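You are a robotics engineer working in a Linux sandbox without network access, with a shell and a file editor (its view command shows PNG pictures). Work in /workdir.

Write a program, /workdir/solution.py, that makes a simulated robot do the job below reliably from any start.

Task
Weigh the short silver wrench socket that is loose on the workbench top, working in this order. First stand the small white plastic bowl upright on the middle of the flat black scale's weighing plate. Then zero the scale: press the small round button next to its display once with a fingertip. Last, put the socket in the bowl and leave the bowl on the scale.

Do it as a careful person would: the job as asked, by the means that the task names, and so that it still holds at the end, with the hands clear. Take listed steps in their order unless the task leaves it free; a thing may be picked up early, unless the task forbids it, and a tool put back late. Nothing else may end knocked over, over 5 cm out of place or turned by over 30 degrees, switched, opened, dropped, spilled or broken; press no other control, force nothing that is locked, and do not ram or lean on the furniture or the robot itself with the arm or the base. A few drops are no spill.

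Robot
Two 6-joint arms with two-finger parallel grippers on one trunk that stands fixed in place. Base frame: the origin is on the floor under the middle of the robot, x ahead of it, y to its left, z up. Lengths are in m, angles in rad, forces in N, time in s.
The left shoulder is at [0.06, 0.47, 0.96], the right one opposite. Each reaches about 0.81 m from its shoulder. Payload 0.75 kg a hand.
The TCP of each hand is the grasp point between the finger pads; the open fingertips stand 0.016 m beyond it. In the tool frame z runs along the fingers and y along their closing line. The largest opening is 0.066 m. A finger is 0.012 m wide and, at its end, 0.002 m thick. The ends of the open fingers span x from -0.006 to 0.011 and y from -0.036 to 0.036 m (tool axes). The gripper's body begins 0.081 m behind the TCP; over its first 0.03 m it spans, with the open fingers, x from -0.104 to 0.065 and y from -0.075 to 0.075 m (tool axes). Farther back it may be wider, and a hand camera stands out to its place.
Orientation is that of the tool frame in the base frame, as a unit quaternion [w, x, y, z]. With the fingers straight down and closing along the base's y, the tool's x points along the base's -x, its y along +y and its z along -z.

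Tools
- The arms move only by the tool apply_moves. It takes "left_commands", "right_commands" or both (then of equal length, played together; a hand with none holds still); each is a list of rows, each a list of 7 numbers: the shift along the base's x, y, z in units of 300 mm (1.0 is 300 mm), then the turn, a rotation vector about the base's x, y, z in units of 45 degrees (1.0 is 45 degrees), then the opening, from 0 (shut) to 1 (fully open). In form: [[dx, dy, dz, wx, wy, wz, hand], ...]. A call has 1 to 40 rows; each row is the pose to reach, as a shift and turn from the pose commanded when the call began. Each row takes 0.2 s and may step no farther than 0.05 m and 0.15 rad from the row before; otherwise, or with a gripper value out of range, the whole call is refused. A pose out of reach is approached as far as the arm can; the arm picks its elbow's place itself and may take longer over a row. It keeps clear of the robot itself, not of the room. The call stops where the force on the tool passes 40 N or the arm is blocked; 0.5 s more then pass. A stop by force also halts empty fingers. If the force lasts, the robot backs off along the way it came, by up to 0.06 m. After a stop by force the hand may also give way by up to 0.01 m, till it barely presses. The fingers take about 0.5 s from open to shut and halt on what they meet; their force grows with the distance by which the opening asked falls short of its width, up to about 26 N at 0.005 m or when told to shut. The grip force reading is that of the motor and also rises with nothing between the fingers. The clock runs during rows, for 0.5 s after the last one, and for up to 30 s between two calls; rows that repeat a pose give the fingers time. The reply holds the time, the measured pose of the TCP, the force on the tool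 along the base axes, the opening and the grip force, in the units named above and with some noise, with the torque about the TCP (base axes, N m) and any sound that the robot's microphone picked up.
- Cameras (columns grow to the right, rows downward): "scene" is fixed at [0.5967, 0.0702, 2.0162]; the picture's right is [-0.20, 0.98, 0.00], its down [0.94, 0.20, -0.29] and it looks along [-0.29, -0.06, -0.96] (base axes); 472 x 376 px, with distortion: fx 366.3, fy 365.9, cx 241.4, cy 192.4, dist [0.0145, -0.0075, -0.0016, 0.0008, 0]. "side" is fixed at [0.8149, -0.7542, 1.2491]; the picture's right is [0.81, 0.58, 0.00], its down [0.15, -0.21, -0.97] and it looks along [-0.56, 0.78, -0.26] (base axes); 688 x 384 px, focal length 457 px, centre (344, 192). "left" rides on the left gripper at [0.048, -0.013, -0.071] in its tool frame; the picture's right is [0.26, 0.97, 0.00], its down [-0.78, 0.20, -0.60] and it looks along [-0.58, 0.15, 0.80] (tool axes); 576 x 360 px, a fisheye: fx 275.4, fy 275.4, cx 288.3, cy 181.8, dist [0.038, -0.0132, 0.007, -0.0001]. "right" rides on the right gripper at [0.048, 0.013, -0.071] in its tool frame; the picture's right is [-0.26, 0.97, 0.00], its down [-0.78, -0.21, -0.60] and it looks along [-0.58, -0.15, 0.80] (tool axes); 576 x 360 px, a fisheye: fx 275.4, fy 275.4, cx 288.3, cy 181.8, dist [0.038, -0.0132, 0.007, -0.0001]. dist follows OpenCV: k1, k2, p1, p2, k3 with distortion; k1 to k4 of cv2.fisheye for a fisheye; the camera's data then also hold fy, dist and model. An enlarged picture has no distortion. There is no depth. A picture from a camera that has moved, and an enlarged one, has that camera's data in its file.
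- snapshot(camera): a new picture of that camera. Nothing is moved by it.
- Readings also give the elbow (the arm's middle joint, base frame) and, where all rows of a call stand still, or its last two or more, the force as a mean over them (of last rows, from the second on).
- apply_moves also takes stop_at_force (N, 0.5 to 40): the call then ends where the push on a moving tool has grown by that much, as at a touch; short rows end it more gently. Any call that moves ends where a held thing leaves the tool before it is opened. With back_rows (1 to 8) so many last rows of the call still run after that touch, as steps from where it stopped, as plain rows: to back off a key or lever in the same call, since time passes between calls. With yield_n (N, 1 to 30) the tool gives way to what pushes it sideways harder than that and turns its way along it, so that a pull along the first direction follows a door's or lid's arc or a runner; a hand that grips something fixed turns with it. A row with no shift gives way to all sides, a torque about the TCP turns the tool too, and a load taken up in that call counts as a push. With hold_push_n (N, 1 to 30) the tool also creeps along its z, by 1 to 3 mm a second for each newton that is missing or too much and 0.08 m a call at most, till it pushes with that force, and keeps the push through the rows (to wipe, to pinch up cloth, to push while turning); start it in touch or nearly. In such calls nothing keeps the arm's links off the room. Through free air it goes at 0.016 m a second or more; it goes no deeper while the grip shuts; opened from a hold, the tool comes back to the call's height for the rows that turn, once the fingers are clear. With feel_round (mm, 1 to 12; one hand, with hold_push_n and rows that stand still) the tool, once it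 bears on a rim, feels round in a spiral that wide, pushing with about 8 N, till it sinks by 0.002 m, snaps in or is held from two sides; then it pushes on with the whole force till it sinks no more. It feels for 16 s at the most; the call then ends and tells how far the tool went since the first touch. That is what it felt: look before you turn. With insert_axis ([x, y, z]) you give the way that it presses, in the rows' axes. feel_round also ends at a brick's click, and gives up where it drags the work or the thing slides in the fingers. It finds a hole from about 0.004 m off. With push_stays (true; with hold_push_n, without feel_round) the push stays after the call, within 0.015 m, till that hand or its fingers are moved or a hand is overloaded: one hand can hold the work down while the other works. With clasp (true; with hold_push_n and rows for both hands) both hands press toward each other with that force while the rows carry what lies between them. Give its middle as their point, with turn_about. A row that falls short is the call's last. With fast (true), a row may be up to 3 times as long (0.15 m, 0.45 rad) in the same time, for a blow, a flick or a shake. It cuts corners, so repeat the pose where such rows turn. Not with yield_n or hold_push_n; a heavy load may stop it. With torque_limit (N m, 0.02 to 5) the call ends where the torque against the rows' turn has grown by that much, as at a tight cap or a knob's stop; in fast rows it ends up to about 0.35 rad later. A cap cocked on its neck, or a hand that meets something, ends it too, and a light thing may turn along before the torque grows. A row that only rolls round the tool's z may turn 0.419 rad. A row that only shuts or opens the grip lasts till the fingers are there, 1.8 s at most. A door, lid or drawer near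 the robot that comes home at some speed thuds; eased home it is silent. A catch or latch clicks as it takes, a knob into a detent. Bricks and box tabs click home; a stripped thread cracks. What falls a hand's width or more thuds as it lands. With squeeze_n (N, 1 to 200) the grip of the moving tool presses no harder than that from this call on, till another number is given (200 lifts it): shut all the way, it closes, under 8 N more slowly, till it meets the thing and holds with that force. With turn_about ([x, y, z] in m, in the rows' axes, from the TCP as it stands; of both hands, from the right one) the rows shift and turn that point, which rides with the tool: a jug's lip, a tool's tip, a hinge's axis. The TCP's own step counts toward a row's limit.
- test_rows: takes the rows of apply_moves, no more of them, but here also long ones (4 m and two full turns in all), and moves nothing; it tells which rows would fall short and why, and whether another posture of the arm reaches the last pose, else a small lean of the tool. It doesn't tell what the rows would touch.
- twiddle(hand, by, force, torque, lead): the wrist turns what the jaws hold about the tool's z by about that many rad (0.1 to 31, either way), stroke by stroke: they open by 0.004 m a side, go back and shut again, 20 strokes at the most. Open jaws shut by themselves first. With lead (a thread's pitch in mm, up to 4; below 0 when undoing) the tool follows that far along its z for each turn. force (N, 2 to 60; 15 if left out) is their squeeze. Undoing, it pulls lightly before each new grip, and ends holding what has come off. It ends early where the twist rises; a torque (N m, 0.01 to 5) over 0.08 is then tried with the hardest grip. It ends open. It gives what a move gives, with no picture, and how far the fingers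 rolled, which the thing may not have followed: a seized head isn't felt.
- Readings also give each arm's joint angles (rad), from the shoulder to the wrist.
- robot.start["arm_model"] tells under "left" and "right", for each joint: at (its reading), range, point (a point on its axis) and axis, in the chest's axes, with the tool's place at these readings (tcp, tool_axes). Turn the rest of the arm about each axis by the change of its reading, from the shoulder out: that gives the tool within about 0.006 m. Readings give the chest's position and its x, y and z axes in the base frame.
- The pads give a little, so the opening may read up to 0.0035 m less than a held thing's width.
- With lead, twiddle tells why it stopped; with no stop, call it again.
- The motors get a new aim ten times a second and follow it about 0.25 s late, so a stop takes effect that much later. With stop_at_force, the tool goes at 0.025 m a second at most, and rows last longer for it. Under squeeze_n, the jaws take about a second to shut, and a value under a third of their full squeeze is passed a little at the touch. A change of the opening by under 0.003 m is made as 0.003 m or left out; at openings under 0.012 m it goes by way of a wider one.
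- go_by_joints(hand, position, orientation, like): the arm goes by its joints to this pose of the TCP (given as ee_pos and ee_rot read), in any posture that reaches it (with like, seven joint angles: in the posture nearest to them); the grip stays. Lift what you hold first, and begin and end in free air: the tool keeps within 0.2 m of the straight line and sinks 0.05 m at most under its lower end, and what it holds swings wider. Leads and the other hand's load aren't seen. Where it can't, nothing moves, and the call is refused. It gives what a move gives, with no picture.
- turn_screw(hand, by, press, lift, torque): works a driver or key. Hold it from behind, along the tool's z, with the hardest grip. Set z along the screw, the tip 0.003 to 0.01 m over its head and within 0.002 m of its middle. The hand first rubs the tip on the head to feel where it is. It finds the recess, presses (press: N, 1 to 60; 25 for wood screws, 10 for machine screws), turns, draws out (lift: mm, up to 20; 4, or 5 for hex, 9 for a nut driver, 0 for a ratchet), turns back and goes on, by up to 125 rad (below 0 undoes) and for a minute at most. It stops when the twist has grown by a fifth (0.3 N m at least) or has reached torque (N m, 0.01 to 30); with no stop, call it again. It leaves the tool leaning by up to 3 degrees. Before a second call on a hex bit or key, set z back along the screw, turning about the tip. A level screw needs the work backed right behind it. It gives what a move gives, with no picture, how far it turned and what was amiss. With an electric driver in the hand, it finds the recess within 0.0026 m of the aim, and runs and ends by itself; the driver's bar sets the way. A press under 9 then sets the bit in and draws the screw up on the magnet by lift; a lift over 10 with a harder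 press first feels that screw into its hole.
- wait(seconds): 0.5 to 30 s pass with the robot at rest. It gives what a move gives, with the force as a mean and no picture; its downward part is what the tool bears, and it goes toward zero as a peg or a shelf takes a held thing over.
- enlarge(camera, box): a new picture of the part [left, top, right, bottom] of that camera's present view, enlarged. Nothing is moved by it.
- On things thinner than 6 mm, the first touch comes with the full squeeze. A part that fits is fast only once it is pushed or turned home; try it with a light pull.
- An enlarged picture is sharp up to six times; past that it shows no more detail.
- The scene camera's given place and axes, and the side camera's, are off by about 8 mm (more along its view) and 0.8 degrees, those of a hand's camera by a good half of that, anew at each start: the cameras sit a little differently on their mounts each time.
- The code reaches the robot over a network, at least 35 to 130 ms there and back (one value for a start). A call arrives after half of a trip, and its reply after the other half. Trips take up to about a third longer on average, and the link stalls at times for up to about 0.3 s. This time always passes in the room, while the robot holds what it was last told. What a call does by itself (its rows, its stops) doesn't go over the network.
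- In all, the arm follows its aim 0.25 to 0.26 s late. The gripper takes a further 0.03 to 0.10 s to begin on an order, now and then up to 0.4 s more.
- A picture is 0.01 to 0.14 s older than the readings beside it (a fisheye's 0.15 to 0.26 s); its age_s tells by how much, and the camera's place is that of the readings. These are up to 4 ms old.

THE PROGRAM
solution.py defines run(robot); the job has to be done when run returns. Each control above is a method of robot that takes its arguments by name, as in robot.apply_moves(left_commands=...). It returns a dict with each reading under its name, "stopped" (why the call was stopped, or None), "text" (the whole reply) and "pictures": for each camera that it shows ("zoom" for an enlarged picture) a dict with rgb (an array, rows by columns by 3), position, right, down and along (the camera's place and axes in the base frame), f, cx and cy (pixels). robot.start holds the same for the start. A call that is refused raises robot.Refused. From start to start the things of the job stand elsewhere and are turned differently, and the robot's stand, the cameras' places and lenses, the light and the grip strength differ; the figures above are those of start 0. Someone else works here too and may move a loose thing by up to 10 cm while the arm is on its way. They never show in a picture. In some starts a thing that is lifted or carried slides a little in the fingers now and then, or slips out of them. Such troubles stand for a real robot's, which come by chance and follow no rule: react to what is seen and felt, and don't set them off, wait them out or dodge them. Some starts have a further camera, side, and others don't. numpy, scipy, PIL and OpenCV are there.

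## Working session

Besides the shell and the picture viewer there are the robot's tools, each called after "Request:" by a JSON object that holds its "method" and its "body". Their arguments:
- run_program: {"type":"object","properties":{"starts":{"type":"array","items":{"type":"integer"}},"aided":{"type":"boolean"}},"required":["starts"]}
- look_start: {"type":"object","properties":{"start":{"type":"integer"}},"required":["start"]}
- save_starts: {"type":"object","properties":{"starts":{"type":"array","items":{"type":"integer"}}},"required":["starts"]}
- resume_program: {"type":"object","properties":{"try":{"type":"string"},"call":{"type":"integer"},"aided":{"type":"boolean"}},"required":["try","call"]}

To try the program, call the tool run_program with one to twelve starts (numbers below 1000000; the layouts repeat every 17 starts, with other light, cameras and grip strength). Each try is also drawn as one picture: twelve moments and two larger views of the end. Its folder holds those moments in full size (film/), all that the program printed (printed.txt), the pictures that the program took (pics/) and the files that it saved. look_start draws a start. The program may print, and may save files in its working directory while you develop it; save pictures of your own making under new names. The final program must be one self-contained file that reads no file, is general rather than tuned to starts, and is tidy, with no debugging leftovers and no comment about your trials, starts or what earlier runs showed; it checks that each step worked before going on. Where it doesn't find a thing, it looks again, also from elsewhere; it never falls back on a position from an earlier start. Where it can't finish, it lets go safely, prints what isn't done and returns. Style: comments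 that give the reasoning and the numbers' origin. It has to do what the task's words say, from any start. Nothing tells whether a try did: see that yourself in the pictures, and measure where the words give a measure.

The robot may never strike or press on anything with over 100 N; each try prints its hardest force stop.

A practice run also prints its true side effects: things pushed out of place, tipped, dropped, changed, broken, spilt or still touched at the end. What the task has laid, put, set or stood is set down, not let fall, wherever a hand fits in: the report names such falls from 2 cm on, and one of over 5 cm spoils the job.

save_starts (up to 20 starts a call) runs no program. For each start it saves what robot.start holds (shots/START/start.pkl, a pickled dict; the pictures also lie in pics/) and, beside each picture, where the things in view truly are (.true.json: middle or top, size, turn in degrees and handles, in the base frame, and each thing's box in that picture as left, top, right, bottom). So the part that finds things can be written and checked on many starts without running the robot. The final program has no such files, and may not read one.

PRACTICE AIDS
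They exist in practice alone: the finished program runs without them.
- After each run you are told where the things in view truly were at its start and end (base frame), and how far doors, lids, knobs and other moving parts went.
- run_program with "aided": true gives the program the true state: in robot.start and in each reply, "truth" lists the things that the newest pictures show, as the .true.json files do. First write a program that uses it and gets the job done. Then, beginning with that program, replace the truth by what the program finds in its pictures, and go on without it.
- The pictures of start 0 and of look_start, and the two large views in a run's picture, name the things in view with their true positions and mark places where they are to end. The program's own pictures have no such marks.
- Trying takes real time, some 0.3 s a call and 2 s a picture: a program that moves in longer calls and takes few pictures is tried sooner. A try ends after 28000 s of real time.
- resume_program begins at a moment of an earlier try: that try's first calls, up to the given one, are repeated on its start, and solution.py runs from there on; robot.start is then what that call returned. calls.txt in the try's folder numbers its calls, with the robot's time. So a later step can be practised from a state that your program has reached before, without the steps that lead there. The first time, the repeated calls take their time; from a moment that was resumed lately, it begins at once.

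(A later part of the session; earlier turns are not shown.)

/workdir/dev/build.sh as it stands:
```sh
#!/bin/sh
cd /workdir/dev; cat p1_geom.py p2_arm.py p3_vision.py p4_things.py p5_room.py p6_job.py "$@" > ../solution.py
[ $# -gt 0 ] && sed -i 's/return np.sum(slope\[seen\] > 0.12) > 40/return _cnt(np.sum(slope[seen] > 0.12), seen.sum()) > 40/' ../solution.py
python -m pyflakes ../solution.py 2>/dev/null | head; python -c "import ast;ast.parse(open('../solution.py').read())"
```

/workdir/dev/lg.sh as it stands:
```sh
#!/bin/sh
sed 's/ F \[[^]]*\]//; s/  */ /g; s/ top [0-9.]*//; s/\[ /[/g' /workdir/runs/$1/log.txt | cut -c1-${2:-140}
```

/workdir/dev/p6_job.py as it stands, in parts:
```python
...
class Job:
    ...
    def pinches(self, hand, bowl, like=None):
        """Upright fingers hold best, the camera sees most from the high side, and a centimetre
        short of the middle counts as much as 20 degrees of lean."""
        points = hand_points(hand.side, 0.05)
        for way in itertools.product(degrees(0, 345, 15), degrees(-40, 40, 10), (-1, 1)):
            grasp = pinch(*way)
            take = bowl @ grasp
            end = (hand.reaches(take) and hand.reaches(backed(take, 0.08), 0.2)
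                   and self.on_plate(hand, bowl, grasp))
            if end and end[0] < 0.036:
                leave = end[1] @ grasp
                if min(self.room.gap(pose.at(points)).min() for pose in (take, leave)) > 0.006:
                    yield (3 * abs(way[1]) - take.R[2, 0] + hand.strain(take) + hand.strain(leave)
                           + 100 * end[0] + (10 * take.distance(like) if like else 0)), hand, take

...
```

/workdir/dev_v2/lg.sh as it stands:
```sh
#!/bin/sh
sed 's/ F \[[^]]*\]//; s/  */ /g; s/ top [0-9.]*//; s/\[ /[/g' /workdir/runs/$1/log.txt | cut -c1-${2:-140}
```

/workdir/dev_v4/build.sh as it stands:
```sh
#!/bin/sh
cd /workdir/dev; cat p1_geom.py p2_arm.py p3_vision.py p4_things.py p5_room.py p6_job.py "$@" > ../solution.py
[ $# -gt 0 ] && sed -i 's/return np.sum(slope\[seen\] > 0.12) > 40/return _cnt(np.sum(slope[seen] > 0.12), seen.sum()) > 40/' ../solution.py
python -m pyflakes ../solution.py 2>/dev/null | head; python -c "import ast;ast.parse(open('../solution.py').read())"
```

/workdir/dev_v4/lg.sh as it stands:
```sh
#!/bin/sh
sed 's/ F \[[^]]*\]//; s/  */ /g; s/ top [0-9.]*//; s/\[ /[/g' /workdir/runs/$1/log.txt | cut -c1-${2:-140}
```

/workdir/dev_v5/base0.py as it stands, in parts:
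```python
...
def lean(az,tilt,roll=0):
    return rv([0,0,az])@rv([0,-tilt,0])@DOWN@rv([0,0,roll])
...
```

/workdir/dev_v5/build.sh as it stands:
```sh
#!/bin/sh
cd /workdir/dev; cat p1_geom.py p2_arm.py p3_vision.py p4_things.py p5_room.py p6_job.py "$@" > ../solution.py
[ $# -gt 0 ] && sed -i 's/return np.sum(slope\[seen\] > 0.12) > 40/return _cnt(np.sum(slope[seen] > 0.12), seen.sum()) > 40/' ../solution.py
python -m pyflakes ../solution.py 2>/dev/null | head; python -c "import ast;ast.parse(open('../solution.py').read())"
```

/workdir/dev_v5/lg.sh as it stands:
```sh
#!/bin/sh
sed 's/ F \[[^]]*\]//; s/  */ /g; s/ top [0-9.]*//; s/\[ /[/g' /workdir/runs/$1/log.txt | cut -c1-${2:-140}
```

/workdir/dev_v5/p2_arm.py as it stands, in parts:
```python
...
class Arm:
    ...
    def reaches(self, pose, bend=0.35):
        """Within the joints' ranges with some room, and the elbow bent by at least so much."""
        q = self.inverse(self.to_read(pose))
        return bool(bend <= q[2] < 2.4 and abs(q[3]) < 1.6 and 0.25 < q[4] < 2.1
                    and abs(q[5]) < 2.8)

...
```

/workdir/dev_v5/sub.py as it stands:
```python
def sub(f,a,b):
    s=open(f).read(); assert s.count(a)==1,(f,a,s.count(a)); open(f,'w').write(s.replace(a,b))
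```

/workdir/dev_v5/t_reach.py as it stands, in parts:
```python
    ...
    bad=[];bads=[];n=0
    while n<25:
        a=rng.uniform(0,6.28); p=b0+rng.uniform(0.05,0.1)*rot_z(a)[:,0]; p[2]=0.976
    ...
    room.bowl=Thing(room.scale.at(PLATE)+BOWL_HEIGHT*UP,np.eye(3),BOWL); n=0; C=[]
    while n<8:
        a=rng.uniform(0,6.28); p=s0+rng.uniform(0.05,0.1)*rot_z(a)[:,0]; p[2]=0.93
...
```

Request:
{"method": "run_program", "body": {"starts": [87,88,89,90,91,92,93,94,95,96,97,98], "aided": true}}

```text
start 87: the program ran to its end; ended at 120 s after 84 calls; force stops 0; side effects: none; picture: runs/028_start87/film.png
truly, at the start (base frame, m): plastic bowl middle [0.464, 0.12, 0.938], turned -99.0 degrees; parts scale pan top [0.488, -0.06, 0.918], turned -90.0 degrees; parts scale tare button middle [0.384, -0.115, 0.919], slid to -0.0 (shut 0.0, open 0.002); socket middle [0.551, -0.286, 0.92], turned 62.0 degrees; parts scale middle [0.47, -0.06, 0.909], turned -90.0 degrees; woodworking vise jaw middle [0.275, -0.32, 0.835], slid to 0.0 (shut -0.12, open 0.044); green mat middle [0.515, -0.36, 0.904], turned -90.0 degrees
truly, at the end (base frame, m): plastic bowl middle [0.489, -0.061, 0.956], turned -107.0 degrees; parts scale pan top [0.488, -0.06, 0.918], turned -90.0 degrees; parts scale tare button middle [0.384, -0.115, 0.919], slid to -0.0 (shut 0.0, open 0.002); socket middle [0.503, -0.047, 0.936], turned 86.0 degrees; pliers jaw middle [0.473, -0.573, 0.908], turned to 0.0 degrees (shut 0.0, open 28.0); woodworking vise jaw middle [0.275, -0.32, 0.835], slid to 0.0 (shut -0.12, open 0.044); combination pliers middle [0.475, -0.593, 0.908], turned -8.0 degrees; green mat middle [0.515, -0.36, 0.904], turned -90.0 degrees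; woodworking vise handle middle [0.222, -0.324, 0.741], turned to 0.0 degrees (shut 0.0, open 360.0)
truly, parts that move: parts scale tare button slides from 0 (shut) to 2 (open) mm: -0 at the start, -0 to 2 on the way, -0 at the end; woodworking vise jaw slides from -120 (shut) to 44 (open) mm: 0 at the start, 0 to 0 on the way, 0 at the end; pliers jaw turns from 0 (shut) to 28 (open) degrees: 0 at the start, 0 to 0 on the way, 0 at the end; woodworking vise handle turns from 0 (shut) to 360 (open) degrees: 0 at the start, 0 to 0 on the way, 0 at the end; right top bench drawer slides from 0 (shut) to 451 (open) mm: 0 at the start, 0 to 0 on the way, 0 at the end
Done: the socket is in the bowl, on the scale that was zeroed with that bowl.

start 88: the program ran to its end; ended at 138 s after 92 calls; force stops 0; side effects: socket was let fall 2 cm into its place; picture: runs/028_start88/film.png
truly, at the start (base frame, m): plastic bowl middle [0.512, 0.129, 0.938], turned -105.0 degrees; parts scale pan top [0.588, -0.06, 0.918], turned -90.0 degrees; parts scale tare button middle [0.484, -0.115, 0.919], slid to -0.0 (shut 0.0, open 0.002); socket middle [0.661, -0.343, 0.92], turned -164.0 degrees; woodworking vise jaw middle [0.375, -0.32, 0.835], slid to 0.0 (shut -0.12, open 0.044); parts scale middle [0.57, -0.06, 0.909], turned -90.0 degrees
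truly, at the end (base frame, m): plastic bowl middle [0.595, -0.06, 0.956], turned -111.0 degrees; parts scale pan top [0.588, -0.06, 0.918], turned -90.0 degrees; parts scale tare button middle [0.484, -0.115, 0.919], slid to -0.0 (shut 0.0, open 0.002); socket middle [0.62, -0.045, 0.936], turned -141.0 degrees; woodworking vise jaw middle [0.375, -0.32, 0.835], slid to 0.0 (shut -0.12, open 0.044); pliers jaw middle [0.573, -0.573, 0.908], turned to 0.0 degrees (shut 0.0, open 28.0); combination pliers middle [0.575, -0.593, 0.908], turned -8.0 degrees; woodworking vise handle middle [0.322, -0.324, 0.741], turned to 0.0 degrees (shut 0.0, open 360.0)
truly, parts that move: parts scale tare button slides from 0 (shut) to 2 (open) mm: -0 at the start, -0 to 2 on the way, -0 at the end; woodworking vise jaw slides from -120 (shut) to 44 (open) mm: 0 at the start, 0 to 0 on the way, 0 at the end; pliers jaw turns from 0 (shut) to 28 (open) degrees: 0 at the start, 0 to 0 on the way, 0 at the end; woodworking vise handle turns from 0 (shut) to 360 (open) degrees: 0 at the start, 0 to 0 on the way, 0 at the end; right top bench drawer slides from 0 (shut) to 451 (open) mm: 0 at the start, 0 to 0 on the way, 0 at the end
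Trouble: the bowl has been moved.
Done: the socket is in the bowl, on the scale that was zeroed with that bowl.

start 89: the program ran to its end; ended at 212 s after 151 calls; force stops 0; side effects: none; picture: runs/028_start89/film.png
truly, at the start (base frame, m): plastic bowl middle [0.461, 0.274, 0.938], turned -172.0 degrees; parts scale pan top [0.488, 0.09, 0.918], turned -90.0 degrees; parts scale tare button middle [0.384, 0.035, 0.919], slid to -0.0 (shut 0.0, open 0.002); socket middle [0.568, -0.161, 0.92], turned 19.0 degrees; combination pliers middle [0.475, -0.443, 0.908], turned -8.0 degrees; pliers jaw middle [0.473, -0.423, 0.908], turned to 0.0 degrees (shut 0.0, open 28.0); parts scale middle [0.47, 0.09, 0.909], turned -90.0 degrees; green mat middle [0.515, -0.21, 0.904], turned -90.0 degrees; sandpaper sheet middle [0.612, -0.627, 0.903], its own corners [[0.482, -0.541, 0.903], [0.622, -0.783, 0.903], [0.743, -0.713, 0.903], [0.603, -0.471, 0.903]], 100% lying open; wooden lath middle [0.63, -0.61, 0.913], turned -78.0 degrees; woodworking vise jaw middle [0.275, -0.17, 0.835], slid to 0.0 (shut -0.12, open 0.044)
truly, at the end (base frame, m): plastic bowl middle [0.491, 0.091, 0.956], turned 165.0 degrees; parts scale pan top [0.488, 0.09, 0.918], turned -90.0 degrees; parts scale tare button middle [0.384, 0.035, 0.919], slid to -0.0 (shut 0.0, open 0.002); socket middle [0.5, 0.085, 0.936], turned 12.0 degrees; pliers jaw middle [0.473, -0.423, 0.908], turned to 0.0 degrees (shut 0.0, open 28.0); combination pliers middle [0.475, -0.443, 0.908], turned -8.0 degrees; woodworking vise jaw middle [0.275, -0.17, 0.835], slid to 0.0 (shut -0.12, open 0.044); green mat middle [0.515, -0.21, 0.904], turned -90.0 degrees
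truly, parts that move: parts scale tare button slides from 0 (shut) to 2 (open) mm: -0 at the start, -0 to 2 on the way, -0 at the end; pliers jaw turns from 0 (shut) to 28 (open) degrees: 0 at the start, 0 to 0 on the way, 0 at the end; woodworking vise jaw slides from -120 (shut) to 44 (open) mm: 0 at the start, 0 to 0 on the way, 0 at the end; right top bench drawer slides from 0 (shut) to 451 (open) mm: 0 at the start, 0 to 0 on the way, 0 at the end; woodworking vise handle turns from 0 (shut) to 360 (open) degrees: 0 at the start, 0 to 0 on the way, 0 at the end
Trouble: the socket is not where it was.
Done: the socket is in the bowl, on the scale that was zeroed with that bowl.

start 90: the program ran to its end; ended at 124 s after 85 calls; force stops 0; side effects: none; picture: runs/028_start90/film.png
truly, at the start (base frame, m): plastic bowl middle [0.477, 0.134, 0.938], turned 83.0 degrees; parts scale pan top [0.538, -0.06, 0.918], turned -90.0 degrees; parts scale tare button middle [0.434, -0.115, 0.919], slid to -0.0 (shut 0.0, open 0.002); socket middle [0.613, -0.349, 0.92], turned -170.0 degrees; parts scale middle [0.52, -0.06, 0.909], turned -90.0 degrees; woodworking vise jaw middle [0.325, -0.32, 0.835], slid to 0.0 (shut -0.12, open 0.044)
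truly, at the end (base frame, m): plastic bowl middle [0.537, -0.062, 0.956], turned 70.0 degrees; parts scale pan top [0.538, -0.06, 0.918], turned -90.0 degrees; parts scale tare button middle [0.434, -0.115, 0.919], slid to -0.0 (shut 0.0, open 0.002); socket middle [0.554, -0.046, 0.936], turned -141.0 degrees; woodworking vise jaw middle [0.325, -0.32, 0.835], slid to 0.0 (shut -0.12, open 0.044); pliers jaw middle [0.523, -0.573, 0.908], turned to 0.0 degrees (shut 0.0, open 28.0); combination pliers middle [0.525, -0.593, 0.908], turned -8.0 degrees; green mat middle [0.565, -0.36, 0.904], turned -90.0 degrees; woodworking vise handle middle [0.272, -0.324, 0.741], turned to 0.0 degrees (shut 0.0, open 360.0)
truly, parts that move: parts scale tare button slides from 0 (shut) to 2 (open) mm: -0 at the start, -0 to 2 on the way, -0 at the end; woodworking vise jaw slides from -120 (shut) to 44 (open) mm: 0 at the start, 0 to 0 on the way, 0 at the end; pliers jaw turns from 0 (shut) to 28 (open) degrees: 0 at the start, 0 to 0 on the way, 0 at the end; woodworking vise handle turns from 0 (shut) to 360 (open) degrees: 0 at the start, 0 to 0 on the way, 0 at the end; right top bench drawer slides from 0 (shut) to 451 (open) mm: 0 at the start, 0 to 0 on the way, 0 at the end
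Done: the socket is in the bowl, on the scale that was zeroed with that bowl.

start 91: the program ran to its end; ended at 106 s after 82 calls; force stops 0; side effects: none; picture: runs/028_start91/film.png
truly, at the start (base frame, m): plastic bowl middle [0.434, 0.258, 0.938], turned 94.0 degrees; parts scale pan top [0.488, 0.09, 0.918], turned -90.0 degrees; parts scale tare button middle [0.384, 0.035, 0.919], slid to -0.0 (shut 0.0, open 0.002); socket middle [0.474, -0.132, 0.92], turned 71.0 degrees; combination pliers middle [0.475, -0.443, 0.908], turned -8.0 degrees; pliers jaw middle [0.473, -0.423, 0.908], turned to 0.0 degrees (shut 0.0, open 28.0); parts scale middle [0.47, 0.09, 0.909], turned -90.0 degrees; green mat middle [0.515, -0.21, 0.904], turned -90.0 degrees; sandpaper sheet middle [0.612, -0.627, 0.903], its own corners [[0.482, -0.541, 0.903], [0.622, -0.783, 0.903], [0.743, -0.713, 0.903], [0.603, -0.471, 0.903]], 100% lying open; wooden lath middle [0.63, -0.61, 0.913], turned -78.0 degrees; woodworking vise jaw middle [0.275, -0.17, 0.835], slid to 0.0 (shut -0.12, open 0.044)
truly, at the end (base frame, m): plastic bowl middle [0.489, 0.089, 0.956], turned 73.0 degrees; parts scale pan top [0.488, 0.09, 0.918], turned -90.0 degrees; parts scale tare button middle [0.384, 0.035, 0.919], slid to -0.0 (shut 0.0, open 0.002); socket middle [0.49, 0.088, 0.936], turned 82.0 degrees; pliers jaw middle [0.473, -0.423, 0.908], turned to 0.0 degrees (shut 0.0, open 28.0); combination pliers middle [0.475, -0.443, 0.908], turned -8.0 degrees; woodworking vise jaw middle [0.275, -0.17, 0.835], slid to 0.0 (shut -0.12, open 0.044); green mat middle [0.515, -0.21, 0.904], turned -90.0 degrees
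truly, parts that move: parts scale tare button slides from 0 (shut) to 2 (open) mm: -0 at the start, -0 to 2 on the way, -0 at the end; pliers jaw turns from 0 (shut) to 28 (open) degrees: 0 at the start, 0 to 0 on the way, 0 at the end; woodworking vise jaw slides from -120 (shut) to 44 (open) mm: 0 at the start, 0 to 0 on the way, 0 at the end; right top bench drawer slides from 0 (shut) to 451 (open) mm: 0 at the start, 0 to 0 on the way, 0 at the end; woodworking vise handle turns from 0 (shut) to 360 (open) degrees: 0 at the start, 0 to 0 on the way, 0 at the end
Done: the socket is in the bowl, on the scale that was zeroed with that bowl.

start 92: the program ran to its end; ended at 225 s after 163 calls; force stops 3, the hardest at 40 N; side effects: none; picture: runs/028_start92/film.png
truly, at the start (base frame, m): plastic bowl middle [0.54, 0.066, 0.938], turned 167.0 degrees; parts scale pan top [0.538, -0.11, 0.918], turned -90.0 degrees; parts scale tare button middle [0.434, -0.165, 0.919], slid to -0.0 (shut 0.0, open 0.002); socket middle [0.602, -0.416, 0.92], turned -126.0 degrees; parts scale middle [0.52, -0.11, 0.909], turned -90.0 degrees; woodworking vise jaw middle [0.325, -0.37, 0.835], slid to 0.0 (shut -0.12, open 0.044); green mat middle [0.565, -0.41, 0.904], turned -90.0 degrees
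truly, at the end (base frame, m): plastic bowl middle [0.539, -0.108, 0.956], turned 148.0 degrees; parts scale pan top [0.538, -0.11, 0.918], turned -90.0 degrees; parts scale tare button middle [0.434, -0.165, 0.919], slid to -0.0 (shut 0.0, open 0.002); socket middle [0.55, -0.098, 0.936], turned 139.0 degrees; woodworking vise jaw middle [0.325, -0.37, 0.835], slid to 0.0 (shut -0.12, open 0.044); pliers jaw middle [0.523, -0.623, 0.908], turned to 0.0 degrees (shut 0.0, open 28.0); green mat middle [0.565, -0.41, 0.904], turned -90.0 degrees; combination pliers middle [0.525, -0.643, 0.908], turned -8.0 degrees; woodworking vise handle middle [0.272, -0.374, 0.741], turned to 0.0 degrees (shut 0.0, open 360.0)
truly, parts that move: parts scale tare button slides from 0 (shut) to 2 (open) mm: -0 at the start, -0 to 2 on the way, -0 at the end; woodworking vise jaw slides from -120 (shut) to 44 (open) mm: 0 at the start, 0 to 0 on the way, 0 at the end; pliers jaw turns from 0 (shut) to 28 (open) degrees: 0 at the start, 0 to 0 on the way, 0 at the end; woodworking vise handle turns from 0 (shut) to 360 (open) degrees: 0 at the start, 0 to 0 on the way, 0 at the end; right top bench drawer slides from 0 (shut) to 451 (open) mm: 0 at the start, 0 to 0 on the way, 0 at the end
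Trouble: the right arm was stopped in row 5 (right hand): the force on the tool passed its limit at 40 N (the readings are from after the stop).
Trouble: the bowl has been moved.
Trouble: the right arm was stopped in row 11 (right hand): the held thing left the tool.
Done: the socket is in the bowl, on the scale that was zeroed with that bowl.

start 93: the program ran to its end; ended at 121 s after 82 calls; force stops 0; side effects: none; picture: runs/028_start93/film.png
truly, at the start (base frame, m): plastic bowl middle [0.453, 0.124, 0.938], turned 26.0 degrees; parts scale pan top [0.538, -0.06, 0.918], turned -90.0 degrees; parts scale tare button middle [0.434, -0.115, 0.919], slid to -0.0 (shut 0.0, open 0.002); socket middle [0.588, -0.306, 0.92], turned 120.0 degrees; woodworking vise jaw middle [0.325, -0.32, 0.835], slid to 0.0 (shut -0.12, open 0.044); parts scale middle [0.52, -0.06, 0.909], turned -90.0 degrees; green mat middle [0.565, -0.36, 0.904], turned -90.0 degrees; woodworking vise handle middle [0.272, -0.324, 0.741], turned to 0.0 degrees (shut 0.0, open 360.0)
truly, at the end (base frame, m): plastic bowl middle [0.53, -0.053, 0.956], turned 24.0 degrees; parts scale pan top [0.538, -0.06, 0.918], turned -90.0 degrees; parts scale tare button middle [0.434, -0.115, 0.919], slid to -0.0 (shut 0.0, open 0.002); socket middle [0.545, -0.038, 0.936], turned 145.0 degrees; woodworking vise jaw middle [0.325, -0.32, 0.835], slid to 0.0 (shut -0.12, open 0.044); pliers jaw middle [0.523, -0.573, 0.908], turned to 0.0 degrees (shut 0.0, open 28.0); combination pliers middle [0.525, -0.593, 0.908], turned -8.0 degrees; green mat middle [0.565, -0.36, 0.904], turned -90.0 degrees; woodworking vise handle middle [0.272, -0.324, 0.741], turned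 to 0.0 degrees (shut 0.0, open 360.0)
truly, parts that move: parts scale tare button slides from 0 (shut) to 2 (open) mm: -0 at the start, -0 to 2 on the way, -0 at the end; woodworking vise jaw slides from -120 (shut) to 44 (open) mm: 0 at the start, 0 to 0 on the way, 0 at the end; woodworking vise handle turns from 0 (shut) to 360 (open) degrees: 0 at the start, 0 to 0 on the way, 0 at the end; pliers jaw turns from 0 (shut) to 28 (open) degrees: 0 at the start, 0 to 0 on the way, 0 at the end; right top bench drawer slides from 0 (shut) to 451 (open) mm: 0 at the start, 0 to 0 on the way, 0 at the end
Done: the socket is in the bowl, on the scale that was zeroed with that bowl.

start 94: the program ran to its end; ended at 152 s after 114 calls; force stops 0; side effects: none; picture: runs/028_start94/film.png
truly, at the start (base frame, m): plastic bowl middle [0.442, 0.288, 0.938], turned 174.0 degrees; parts scale pan top [0.488, 0.09, 0.918], turned -90.0 degrees; parts scale tare button middle [0.384, 0.035, 0.919], slid to -0.0 (shut 0.0, open 0.002); socket middle [0.552, -0.254, 0.92], turned -53.0 degrees; combination pliers middle [0.475, -0.443, 0.908], turned -8.0 degrees; pliers jaw middle [0.473, -0.423, 0.908], turned to 0.0 degrees (shut 0.0, open 28.0); parts scale middle [0.47, 0.09, 0.909], turned -90.0 degrees; green mat middle [0.515, -0.21, 0.904], turned -90.0 degrees; sandpaper sheet middle [0.612, -0.627, 0.903], its own corners [[0.482, -0.541, 0.903], [0.622, -0.783, 0.903], [0.743, -0.713, 0.903], [0.603, -0.471, 0.903]], 100% lying open; wooden lath middle [0.63, -0.61, 0.913], turned -78.0 degrees; woodworking vise jaw middle [0.275, -0.17, 0.835], slid to 0.0 (shut -0.12, open 0.044)
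truly, at the end (base frame, m): plastic bowl middle [0.485, 0.09, 0.956], turned 155.0 degrees; parts scale pan top [0.488, 0.09, 0.918], turned -90.0 degrees; parts scale tare button middle [0.384, 0.035, 0.919], slid to -0.0 (shut 0.0, open 0.002); socket middle [0.499, 0.079, 0.936], turned -74.0 degrees; combination pliers middle [0.475, -0.443, 0.908], turned -8.0 degrees; pliers jaw middle [0.473, -0.423, 0.908], turned to 0.0 degrees (shut 0.0, open 28.0); woodworking vise jaw middle [0.275, -0.17, 0.835], slid to 0.0 (shut -0.12, open 0.044); green mat middle [0.515, -0.21, 0.904], turned -90.0 degrees
truly, parts that move: parts scale tare button slides from 0 (shut) to 2 (open) mm: -0 at the start, -0 to 2 on the way, -0 at the end; pliers jaw turns from 0 (shut) to 28 (open) degrees: 0 at the start, 0 to 0 on the way, 0 at the end; woodworking vise jaw slides from -120 (shut) to 44 (open) mm: 0 at the start, 0 to 0 on the way, 0 at the end; right top bench drawer slides from 0 (shut) to 451 (open) mm: 0 at the start, 0 to 0 on the way, 0 at the end; woodworking vise handle turns from 0 (shut) to 360 (open) degrees: 0 at the start, 0 to 0 on the way, 0 at the end
Done: the socket is in the bowl, on the scale that was zeroed with that bowl.

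start 95: the program ran to its end; ended at 146 s after 107 calls; force stops 0; side effects: none; picture: runs/028_start95/film.png
truly, at the start (base frame, m): plastic bowl middle [0.427, 0.261, 0.938], turned -90.0 degrees; parts scale pan top [0.488, 0.09, 0.918], turned -90.0 degrees; parts scale tare button middle [0.384, 0.035, 0.919], slid to -0.0 (shut 0.0, open 0.002); socket middle [0.558, -0.171, 0.92], turned -149.0 degrees; combination pliers middle [0.475, -0.443, 0.908], turned -8.0 degrees; pliers jaw middle [0.473, -0.423, 0.908], turned to 0.0 degrees (shut 0.0, open 28.0); parts scale middle [0.47, 0.09, 0.909], turned -90.0 degrees; green mat middle [0.515, -0.21, 0.904], turned -90.0 degrees; sandpaper sheet middle [0.612, -0.627, 0.903], its own corners [[0.482, -0.541, 0.903], [0.622, -0.783, 0.903], [0.743, -0.713, 0.903], [0.603, -0.471, 0.903]], 100% lying open; wooden lath middle [0.63, -0.61, 0.913], turned -78.0 degrees; woodworking vise jaw middle [0.275, -0.17, 0.835], slid to 0.0 (shut -0.12, open 0.044)
truly, at the end (base frame, m): plastic bowl middle [0.489, 0.09, 0.956], turned -105.0 degrees; parts scale pan top [0.488, 0.09, 0.918], turned -90.0 degrees; parts scale tare button middle [0.384, 0.035, 0.919], slid to -0.0 (shut 0.0, open 0.002); socket middle [0.498, 0.082, 0.936], turned -118.0 degrees; pliers jaw middle [0.473, -0.423, 0.908], turned to 0.0 degrees (shut 0.0, open 28.0); combination pliers middle [0.475, -0.443, 0.908], turned -8.0 degrees; woodworking vise jaw middle [0.275, -0.17, 0.835], slid to 0.0 (shut -0.12, open 0.044); green mat middle [0.515, -0.21, 0.904], turned -90.0 degrees
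truly, parts that move: parts scale tare button slides from 0 (shut) to 2 (open) mm: -0 at the start, -0 to 2 on the way, -0 at the end; pliers jaw turns from 0 (shut) to 28 (open) degrees: 0 at the start, 0 to 0 on the way, 0 at the end; woodworking vise jaw slides from -120 (shut) to 44 (open) mm: 0 at the start, 0 to 0 on the way, 0 at the end; right top bench drawer slides from 0 (shut) to 451 (open) mm: 0 at the start, 0 to 0 on the way, 0 at the end; woodworking vise handle turns from 0 (shut) to 360 (open) degrees: 0 at the start, 0 to 0 on the way, 0 at the end
Done: the socket is in the bowl, on the scale that was zeroed with that bowl.

start 96: the program ran to its end; ended at 137 s after 98 calls; force stops 0; side effects: none; picture: runs/028_start96/film.png
truly, at the start (base frame, m): plastic bowl middle [0.558, 0.128, 0.938], turned -112.0 degrees; parts scale pan top [0.538, -0.06, 0.918], turned -90.0 degrees; parts scale tare button middle [0.434, -0.115, 0.919], slid to -0.0 (shut 0.0, open 0.002); socket middle [0.505, -0.253, 0.92], turned -63.0 degrees; parts scale middle [0.52, -0.06, 0.909], turned -90.0 degrees; woodworking vise jaw middle [0.325, -0.32, 0.835], slid to 0.0 (shut -0.12, open 0.044)
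truly, at the end (base frame, m): plastic bowl middle [0.539, -0.055, 0.956], turned -124.0 degrees; parts scale pan top [0.538, -0.06, 0.918], turned -90.0 degrees; parts scale tare button middle [0.434, -0.115, 0.919], slid to -0.0 (shut 0.0, open 0.002); socket middle [0.554, -0.044, 0.936], turned -23.0 degrees; woodworking vise jaw middle [0.325, -0.32, 0.835], slid to 0.0 (shut -0.12, open 0.044); pliers jaw middle [0.523, -0.573, 0.908], turned to 0.0 degrees (shut 0.0, open 28.0); combination pliers middle [0.525, -0.593, 0.908], turned -8.0 degrees; green mat middle [0.565, -0.36, 0.904], turned -90.0 degrees; woodworking vise handle middle [0.272, -0.324, 0.741], turned to 0.0 degrees (shut 0.0, open 360.0)
truly, parts that move: parts scale tare button slides from 0 (shut) to 2 (open) mm: -0 at the start, -0 to 2 on the way, -0 at the end; woodworking vise jaw slides from -120 (shut) to 44 (open) mm: 0 at the start, 0 to 0 on the way, 0 at the end; pliers jaw turns from 0 (shut) to 28 (open) degrees: 0 at the start, 0 to 0 on the way, 0 at the end; woodworking vise handle turns from 0 (shut) to 360 (open) degrees: 0 at the start, 0 to 0 on the way, 0 at the end; right top bench drawer slides from 0 (shut) to 451 (open) mm: 0 at the start, 0 to 0 on the way, 0 at the end
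Trouble: the socket is not where it was.
Done: the socket is in the bowl, on the scale that was zeroed with that bowl.

start 97: the program ran to its end; ended at 128 s after 91 calls; force stops 1, the hardest at 40 N; side effects: none; picture: runs/028_start97/film.png
truly, at the start (base frame, m): plastic bowl middle [0.565, 0.082, 0.938], turned -174.0 degrees; parts scale pan top [0.538, -0.11, 0.918], turned -90.0 degrees; parts scale tare button middle [0.434, -0.165, 0.919], slid to -0.0 (shut 0.0, open 0.002); socket middle [0.632, -0.428, 0.92], turned -134.0 degrees; parts scale middle [0.52, -0.11, 0.909], turned -90.0 degrees; woodworking vise jaw middle [0.325, -0.37, 0.835], slid to 0.0 (shut -0.12, open 0.044); green mat middle [0.565, -0.41, 0.904], turned -90.0 degrees
truly, at the end (base frame, m): plastic bowl middle [0.538, -0.108, 0.956], turned 169.0 degrees; parts scale pan top [0.538, -0.11, 0.918], turned -90.0 degrees; parts scale tare button middle [0.434, -0.165, 0.919], slid to -0.0 (shut 0.0, open 0.002); socket middle [0.552, -0.098, 0.936], turned -108.0 degrees; woodworking vise jaw middle [0.325, -0.37, 0.835], slid to 0.0 (shut -0.12, open 0.044); pliers jaw middle [0.523, -0.623, 0.908], turned to 0.0 degrees (shut 0.0, open 28.0); green mat middle [0.565, -0.41, 0.904], turned -90.0 degrees; combination pliers middle [0.525, -0.643, 0.908], turned -8.0 degrees; woodworking vise handle middle [0.272, -0.374, 0.741], turned to 0.0 degrees (shut 0.0, open 360.0)
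truly, parts that move: parts scale tare button slides from 0 (shut) to 2 (open) mm: -0 at the start, -0 to 2 on the way, -0 at the end; woodworking vise jaw slides from -120 (shut) to 44 (open) mm: 0 at the start, 0 to 0 on the way, 0 at the end; pliers jaw turns from 0 (shut) to 28 (open) degrees: 0 at the start, 0 to 0 on the way, 0 at the end; woodworking vise handle turns from 0 (shut) to 360 (open) degrees: 0 at the start, 0 to 0 on the way, 0 at the end; right top bench drawer slides from 0 (shut) to 451 (open) mm: 0 at the start, 0 to 0 on the way, 0 at the end
Done: the socket is in the bowl, on the scale that was zeroed with that bowl.

start 98: the program ran to its end; ended at 122 s after 85 calls; force stops 0; side effects: none; picture: runs/028_start98/film.png
truly, at the start (base frame, m): plastic bowl middle [0.546, 0.167, 0.938], turned -89.0 degrees; parts scale pan top [0.538, -0.01, 0.918], turned -90.0 degrees; parts scale tare button middle [0.434, -0.065, 0.919], slid to -0.0 (shut 0.0, open 0.002); socket middle [0.532, -0.201, 0.92], turned 145.0 degrees; woodworking vise jaw middle [0.325, -0.27, 0.835], slid to 0.0 (shut -0.12, open 0.044); parts scale middle [0.52, -0.01, 0.909], turned -90.0 degrees; green mat middle [0.565, -0.31, 0.904], turned -90.0 degrees
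truly, at the end (base frame, m): plastic bowl middle [0.539, -0.013, 0.956], turned -106.0 degrees; parts scale pan top [0.538, -0.01, 0.918], turned -90.0 degrees; parts scale tare button middle [0.434, -0.065, 0.919], slid to -0.0 (shut 0.0, open 0.002); socket middle [0.559, 0.006, 0.936], turned 162.0 degrees; pliers jaw middle [0.523, -0.523, 0.908], turned to 0.0 degrees (shut 0.0, open 28.0); combination pliers middle [0.525, -0.543, 0.908], turned -8.0 degrees; woodworking vise jaw middle [0.325, -0.27, 0.835], slid to 0.0 (shut -0.12, open 0.044); green mat middle [0.565, -0.31, 0.904], turned -90.0 degrees
truly, parts that move: parts scale tare button slides from 0 (shut) to 2 (open) mm: -0 at the start, -0 to 2 on the way, -0 at the end; woodworking vise jaw slides from -120 (shut) to 44 (open) mm: 0 at the start, 0 to 0 on the way, 0 at the end; pliers jaw turns from 0 (shut) to 28 (open) degrees: 0 at the start, 0 to 0 on the way, 0 at the end; right top bench drawer slides from 0 (shut) to 451 (open) mm: 0 at the start, 0 to 0 on the way, 0 at the end; woodworking vise handle turns from 0 (shut) to 360 (open) degrees: 0 at the start, 0 to 0 on the way, 0 at the end
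Done: the socket is in the bowl, on the scale that was zeroed with that bowl.
```

```bash
cd /workdir/dev; sed 's/  */ /g; s/\[ /[/g' /workdir/runs/028_start92/log.txt | grep -B7 -A4 "force on the tool" | cut -c1-170 | head -40; echo; sed 's/  */ /g; s/\[ /[/g' /workdir/runs/028_start97/log.txt | grep -B5 -A5 "force on the tool" | cut -c1-170; echo;  ./lg.sh 028_start93 150 | grep -E "TRUE plastic|off centre|bowl scene"; ./lg.sh 028_start88 150 | grep -E "TRUE plastic|off centre"
```

```text
 20.5 settle [-1.7 -1. -1.9]
 21.8 TRUE plastic bowl [537. 62. 939.] by [-3. -4. 1.] tilt 1 yaw 162.0
 21.8 grip 0.0 0.0019
 24.0 TRUE plastic bowl [530. 56. 969.] by [-7. -6. 30.] tilt 1 yaw 162.0
 24.0 move#20 r to [461.3 45.9 994.9] lean 34 bend 0.39 err [-0.7 1.6 0. ] F [15.5 17.4 -0.6] w 0.0019
 25.0 locate#22 bowl hand OK seen 0.39 match 1.00 -guess [-5.3 -8.7 3.3] tilt 4.6 -true [-12.7 -5.8 -2.6] 2
 26.4 TRUE plastic bowl [532. 50. 978.] by [2. -6. 8.] tilt 2 yaw 162.0
 26.4 CALL 23 apply_moves stopped in row 3 (right hand): the force on the tool passed its limit at 40 N (the readings are from after the stop); the commanded pose is now 
 27.6 TRUE plastic bowl [535. 47. 994.] by [3. -3. 16.] tilt 3 yaw 161.0
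 27.6 CALL 24 apply_moves stopped in row 4 (right hand): the force on the tool passed its limit at 40 N (the readings are from after the stop); the commanded pose is now 
 28.9 TRUE plastic bowl [536. 39. 1001.] by [1. -8. 7.] tilt 4 yaw 161.0
 28.9 CALL 25 apply_moves stopped in row 5 (right hand): the force on the tool passed its limit at 40 N (the readings are from after the stop); the commanded pose is now 
 28.9 PRINT Trouble: the right arm was stopped in row 5 (right hand): the force on the tool passed its limit at 40 N (the readings are from after the stop).
 30.5 TRUE plastic bowl [530. 34. 1029.] by [-6. -5. 28.] tilt 4 yaw 161.0
 30.5 move#26 r to [459.4 24.9 1044.4] lean 36 bend 0.47 err [0.2 1.5 7.8] F [5. 5. -6.3] w 0.0019
 32.2 TRUE plastic bowl [532. 60. 960.] by [2. 26. -69.] tilt 2 yaw 162.0
 32.2 move#27 r to [463.3 48.8 984.1] lean 34 bend 0.39 err [-0.6 3. 1.2] F [-24.2 -26.9 -9.7] w 0.0019

 38.5 grip 0.0 0.0042
 40.6 TRUE plastic bowl [557. 69. 974.] by [-6. -6. 31.] tilt 7 yaw 179.0
 40.6 move#26 r to [483.3 76. 994.8] lean 43 bend 0.32 err [-1.7 -0.1 -1. ] F [11.5 12.9 -4. ] w 0.0042
 41.7 locate#28 bowl hand OK seen 0.49 match 1.00 -guess [-5.6 -4.3 4.5] tilt 7.0 -true [-16.5 -0.3 -3.8] 7
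 43.1 TRUE plastic bowl [558. 65. 982.] by [2. -4. 8.] tilt 7 yaw 178.0
 43.1 CALL 29 apply_moves stopped in row 3 (right hand): the force on the tool passed its limit at 40 N (the readings are from after the stop); the commanded pose is now 
 46.5 TRUE plastic bowl [540. -111. 1000.] by [-18. -176. 18.] tilt 3 yaw 169.0
 46.5 move#30 r to [468.7 -95.3 1013.8] lean 38 bend 1.18 err [-0.7 2.6 12.8] F [18.7 13.8 3.1] w 0.0042
 47.7 TRUE plastic bowl [540. -116. 987.] by [0. -5. -13.] tilt 3 yaw 168.0
 47.7 move#31 r to [468.7 -95.3 1013.8] lean 38 bend 1.18 err [-0.3 -1.1 1.9] F [1.4 2.1 4.6] w 0.0042
 47.7 move#31 r to [468.7 -95.3 1013.8] lean 38 bend 1.18 err [-0.3 -1.1 1.9] F [1.4 2.1 4.6] w 0.0042

 9.6 locate#9 bowl scene OK seen 1.00 match 1.00 -guess [-0.3 -1.9 8.7] tilt 0.4 -true [-20.3 7.4 13. ] 0
 9.6 off centre False [-84.5 183.1]
 18.2 locate#14 bowl scene OK seen 0.88 match 1.00 -guess [-1.6 -2.2 9.3] tilt 0.4 -true [-20.3 7.2 13.6] 0
 26.4 TRUE plastic bowl [451. 127. 940.] by [-2. 3. 2.] tilt 2 yaw 31.0
 28.4 TRUE plastic bowl [449. 128. 966.] by [-2. 1. 26.] tilt 1 yaw 31.0
 34.4 TRUE plastic bowl [530. -45. 982.] by [81. -173. 15.] tilt 1 yaw 24.0
 35.6 locate#27 bowl scene OK seen 0.61 match 1.00 -guess [-1.5 -0.2 12.6] tilt 1.1 -true [-22.5 8.7 14.3] 1
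 37.9 TRUE plastic bowl [527. -48. 964.] by [-3. -2. -19.] tilt 2 yaw 24.0
 40.1 TRUE plastic bowl [530. -53. 958.] by [3. -5. -6.] tilt 1 yaw 24.0
 50.3 locate#33 bowl scene OK seen 1.00 match 1.00 -guess [-2.1 -1.1 5.9] tilt 0.3 -true [-20. 9.7 10.2] 0
 50.3 off centre True [-7.3 6.7]
 55.6 locate#36 bowl scene OK seen 0.51 match 1.00 -guess [0.7 0.8 -2. ] tilt 0.2 -true [-17.8 10.8 2.3] 0
 60.5 locate#43 bowl scene OK seen 0.56 match 1.00 -guess [-1.3 -0.1 5.1] tilt 0.2 -true [-19.8 9.9 9.4] 0
 75.3 locate#50 bowl scene OK seen 1.00 match 1.00 -guess [-1.6 -0.3 6.4] tilt 0.4 -true [-20.1 9.8 10.6] 0
 75.3 off centre True [-7.2 6.7]
100.8 locate#71 bowl scene NONE seen 0.18 match 1.00 -guess [0.2 0.6 -0.3] tilt 0.0 -true [-18.2 10.6 3.9] 0
119.6 locate#79 bowl scene OK seen 1.00 match 1.00 -guess [-1.7 -0.3 6.4] tilt 0.4 -true [-20.1 9.8 10.6] 0
119.6 off centre True [-7.2 6.7]
 9.8 off centre False [-78.1 187.6]
 25.8 TRUE plastic bowl [508. 133. 942.] by [-4. 4. 4.] tilt 6 yaw -100.0
 27.8 TRUE plastic bowl [506. 133. 967.] by [-2. 0. 25.] tilt 5 yaw -100.0
 33.8 TRUE plastic bowl [573. -35. 981.] by [67. -168. 13.] tilt 2 yaw -107.0
 37.3 TRUE plastic bowl [569. -37. 962.] by [-4. -1. -18.] tilt 1 yaw -108.0
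 39.6 TRUE plastic bowl [573. -43. 957.] by [4. -6. -5.] tilt 2 yaw -108.0
 40.8 TRUE plastic bowl [568. -46. 956.] by [-5. -3. -1.] tilt 0 yaw -111.0
 49.4 off centre False [-21.5 13. ]
 58.4 TRUE plastic bowl [595. -60. 956.] by [27. -14. 0.] tilt 0 yaw -111.0
 68.4 off centre True [5.6 -1. ]
 92.9 off centre True [5.7 -0.9]
137.0 off centre True [5.8 -0.7]
```

```bash
cd /workdir/dev; python - <<'E'
from sub import sub
sub('p6_job.py','''        short of the middle counts as much as 20 degrees of lean."""''','''        short of the middle counts as much as 20 degrees of lean. The elbow has to be bent enough
        to draw the bowl in without its friction passing for an overload."""''')
sub('p6_job.py','end = (hand.reaches(take) and','end = (hand.reaches(take, 0.45) and')
E
./build.sh; sed -i 's/while n<8:/while n<0:/; s/while n<25:/while n<40:/' t_reach.py; time python t_reach.py 1
```

```text
0 [ 470. -110.] [417.  69.] bowl bad [] socket []
1 [470. -60.] [431. 132.] bowl bad [] socket []
3 [570. -60.] [512. 129.] bowl bad [] socket []
4 [470.  90.] [461. 274.] bowl bad [] socket []
5 [520. -60.] [477. 134.] bowl bad [] socket []
7 [ 520. -110.] [540.  66.] bowl bad [] socket []
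11 [520. -60.] [558. 128.] bowl bad [] socket []
12 [ 520. -110.] [565.  82.] bowl bad [] socket []
13 [520. -10.] [546. 167.] bowl bad [] socket []
16 [570. -10.] [540. 166.] bowl bad [] socket []
real	0m9.146s
user	0m9.153s
sys	0m0.148s
```

```bash
cd /workdir/dev; ./build.sh dbg.py
```

```text
(no output)
```

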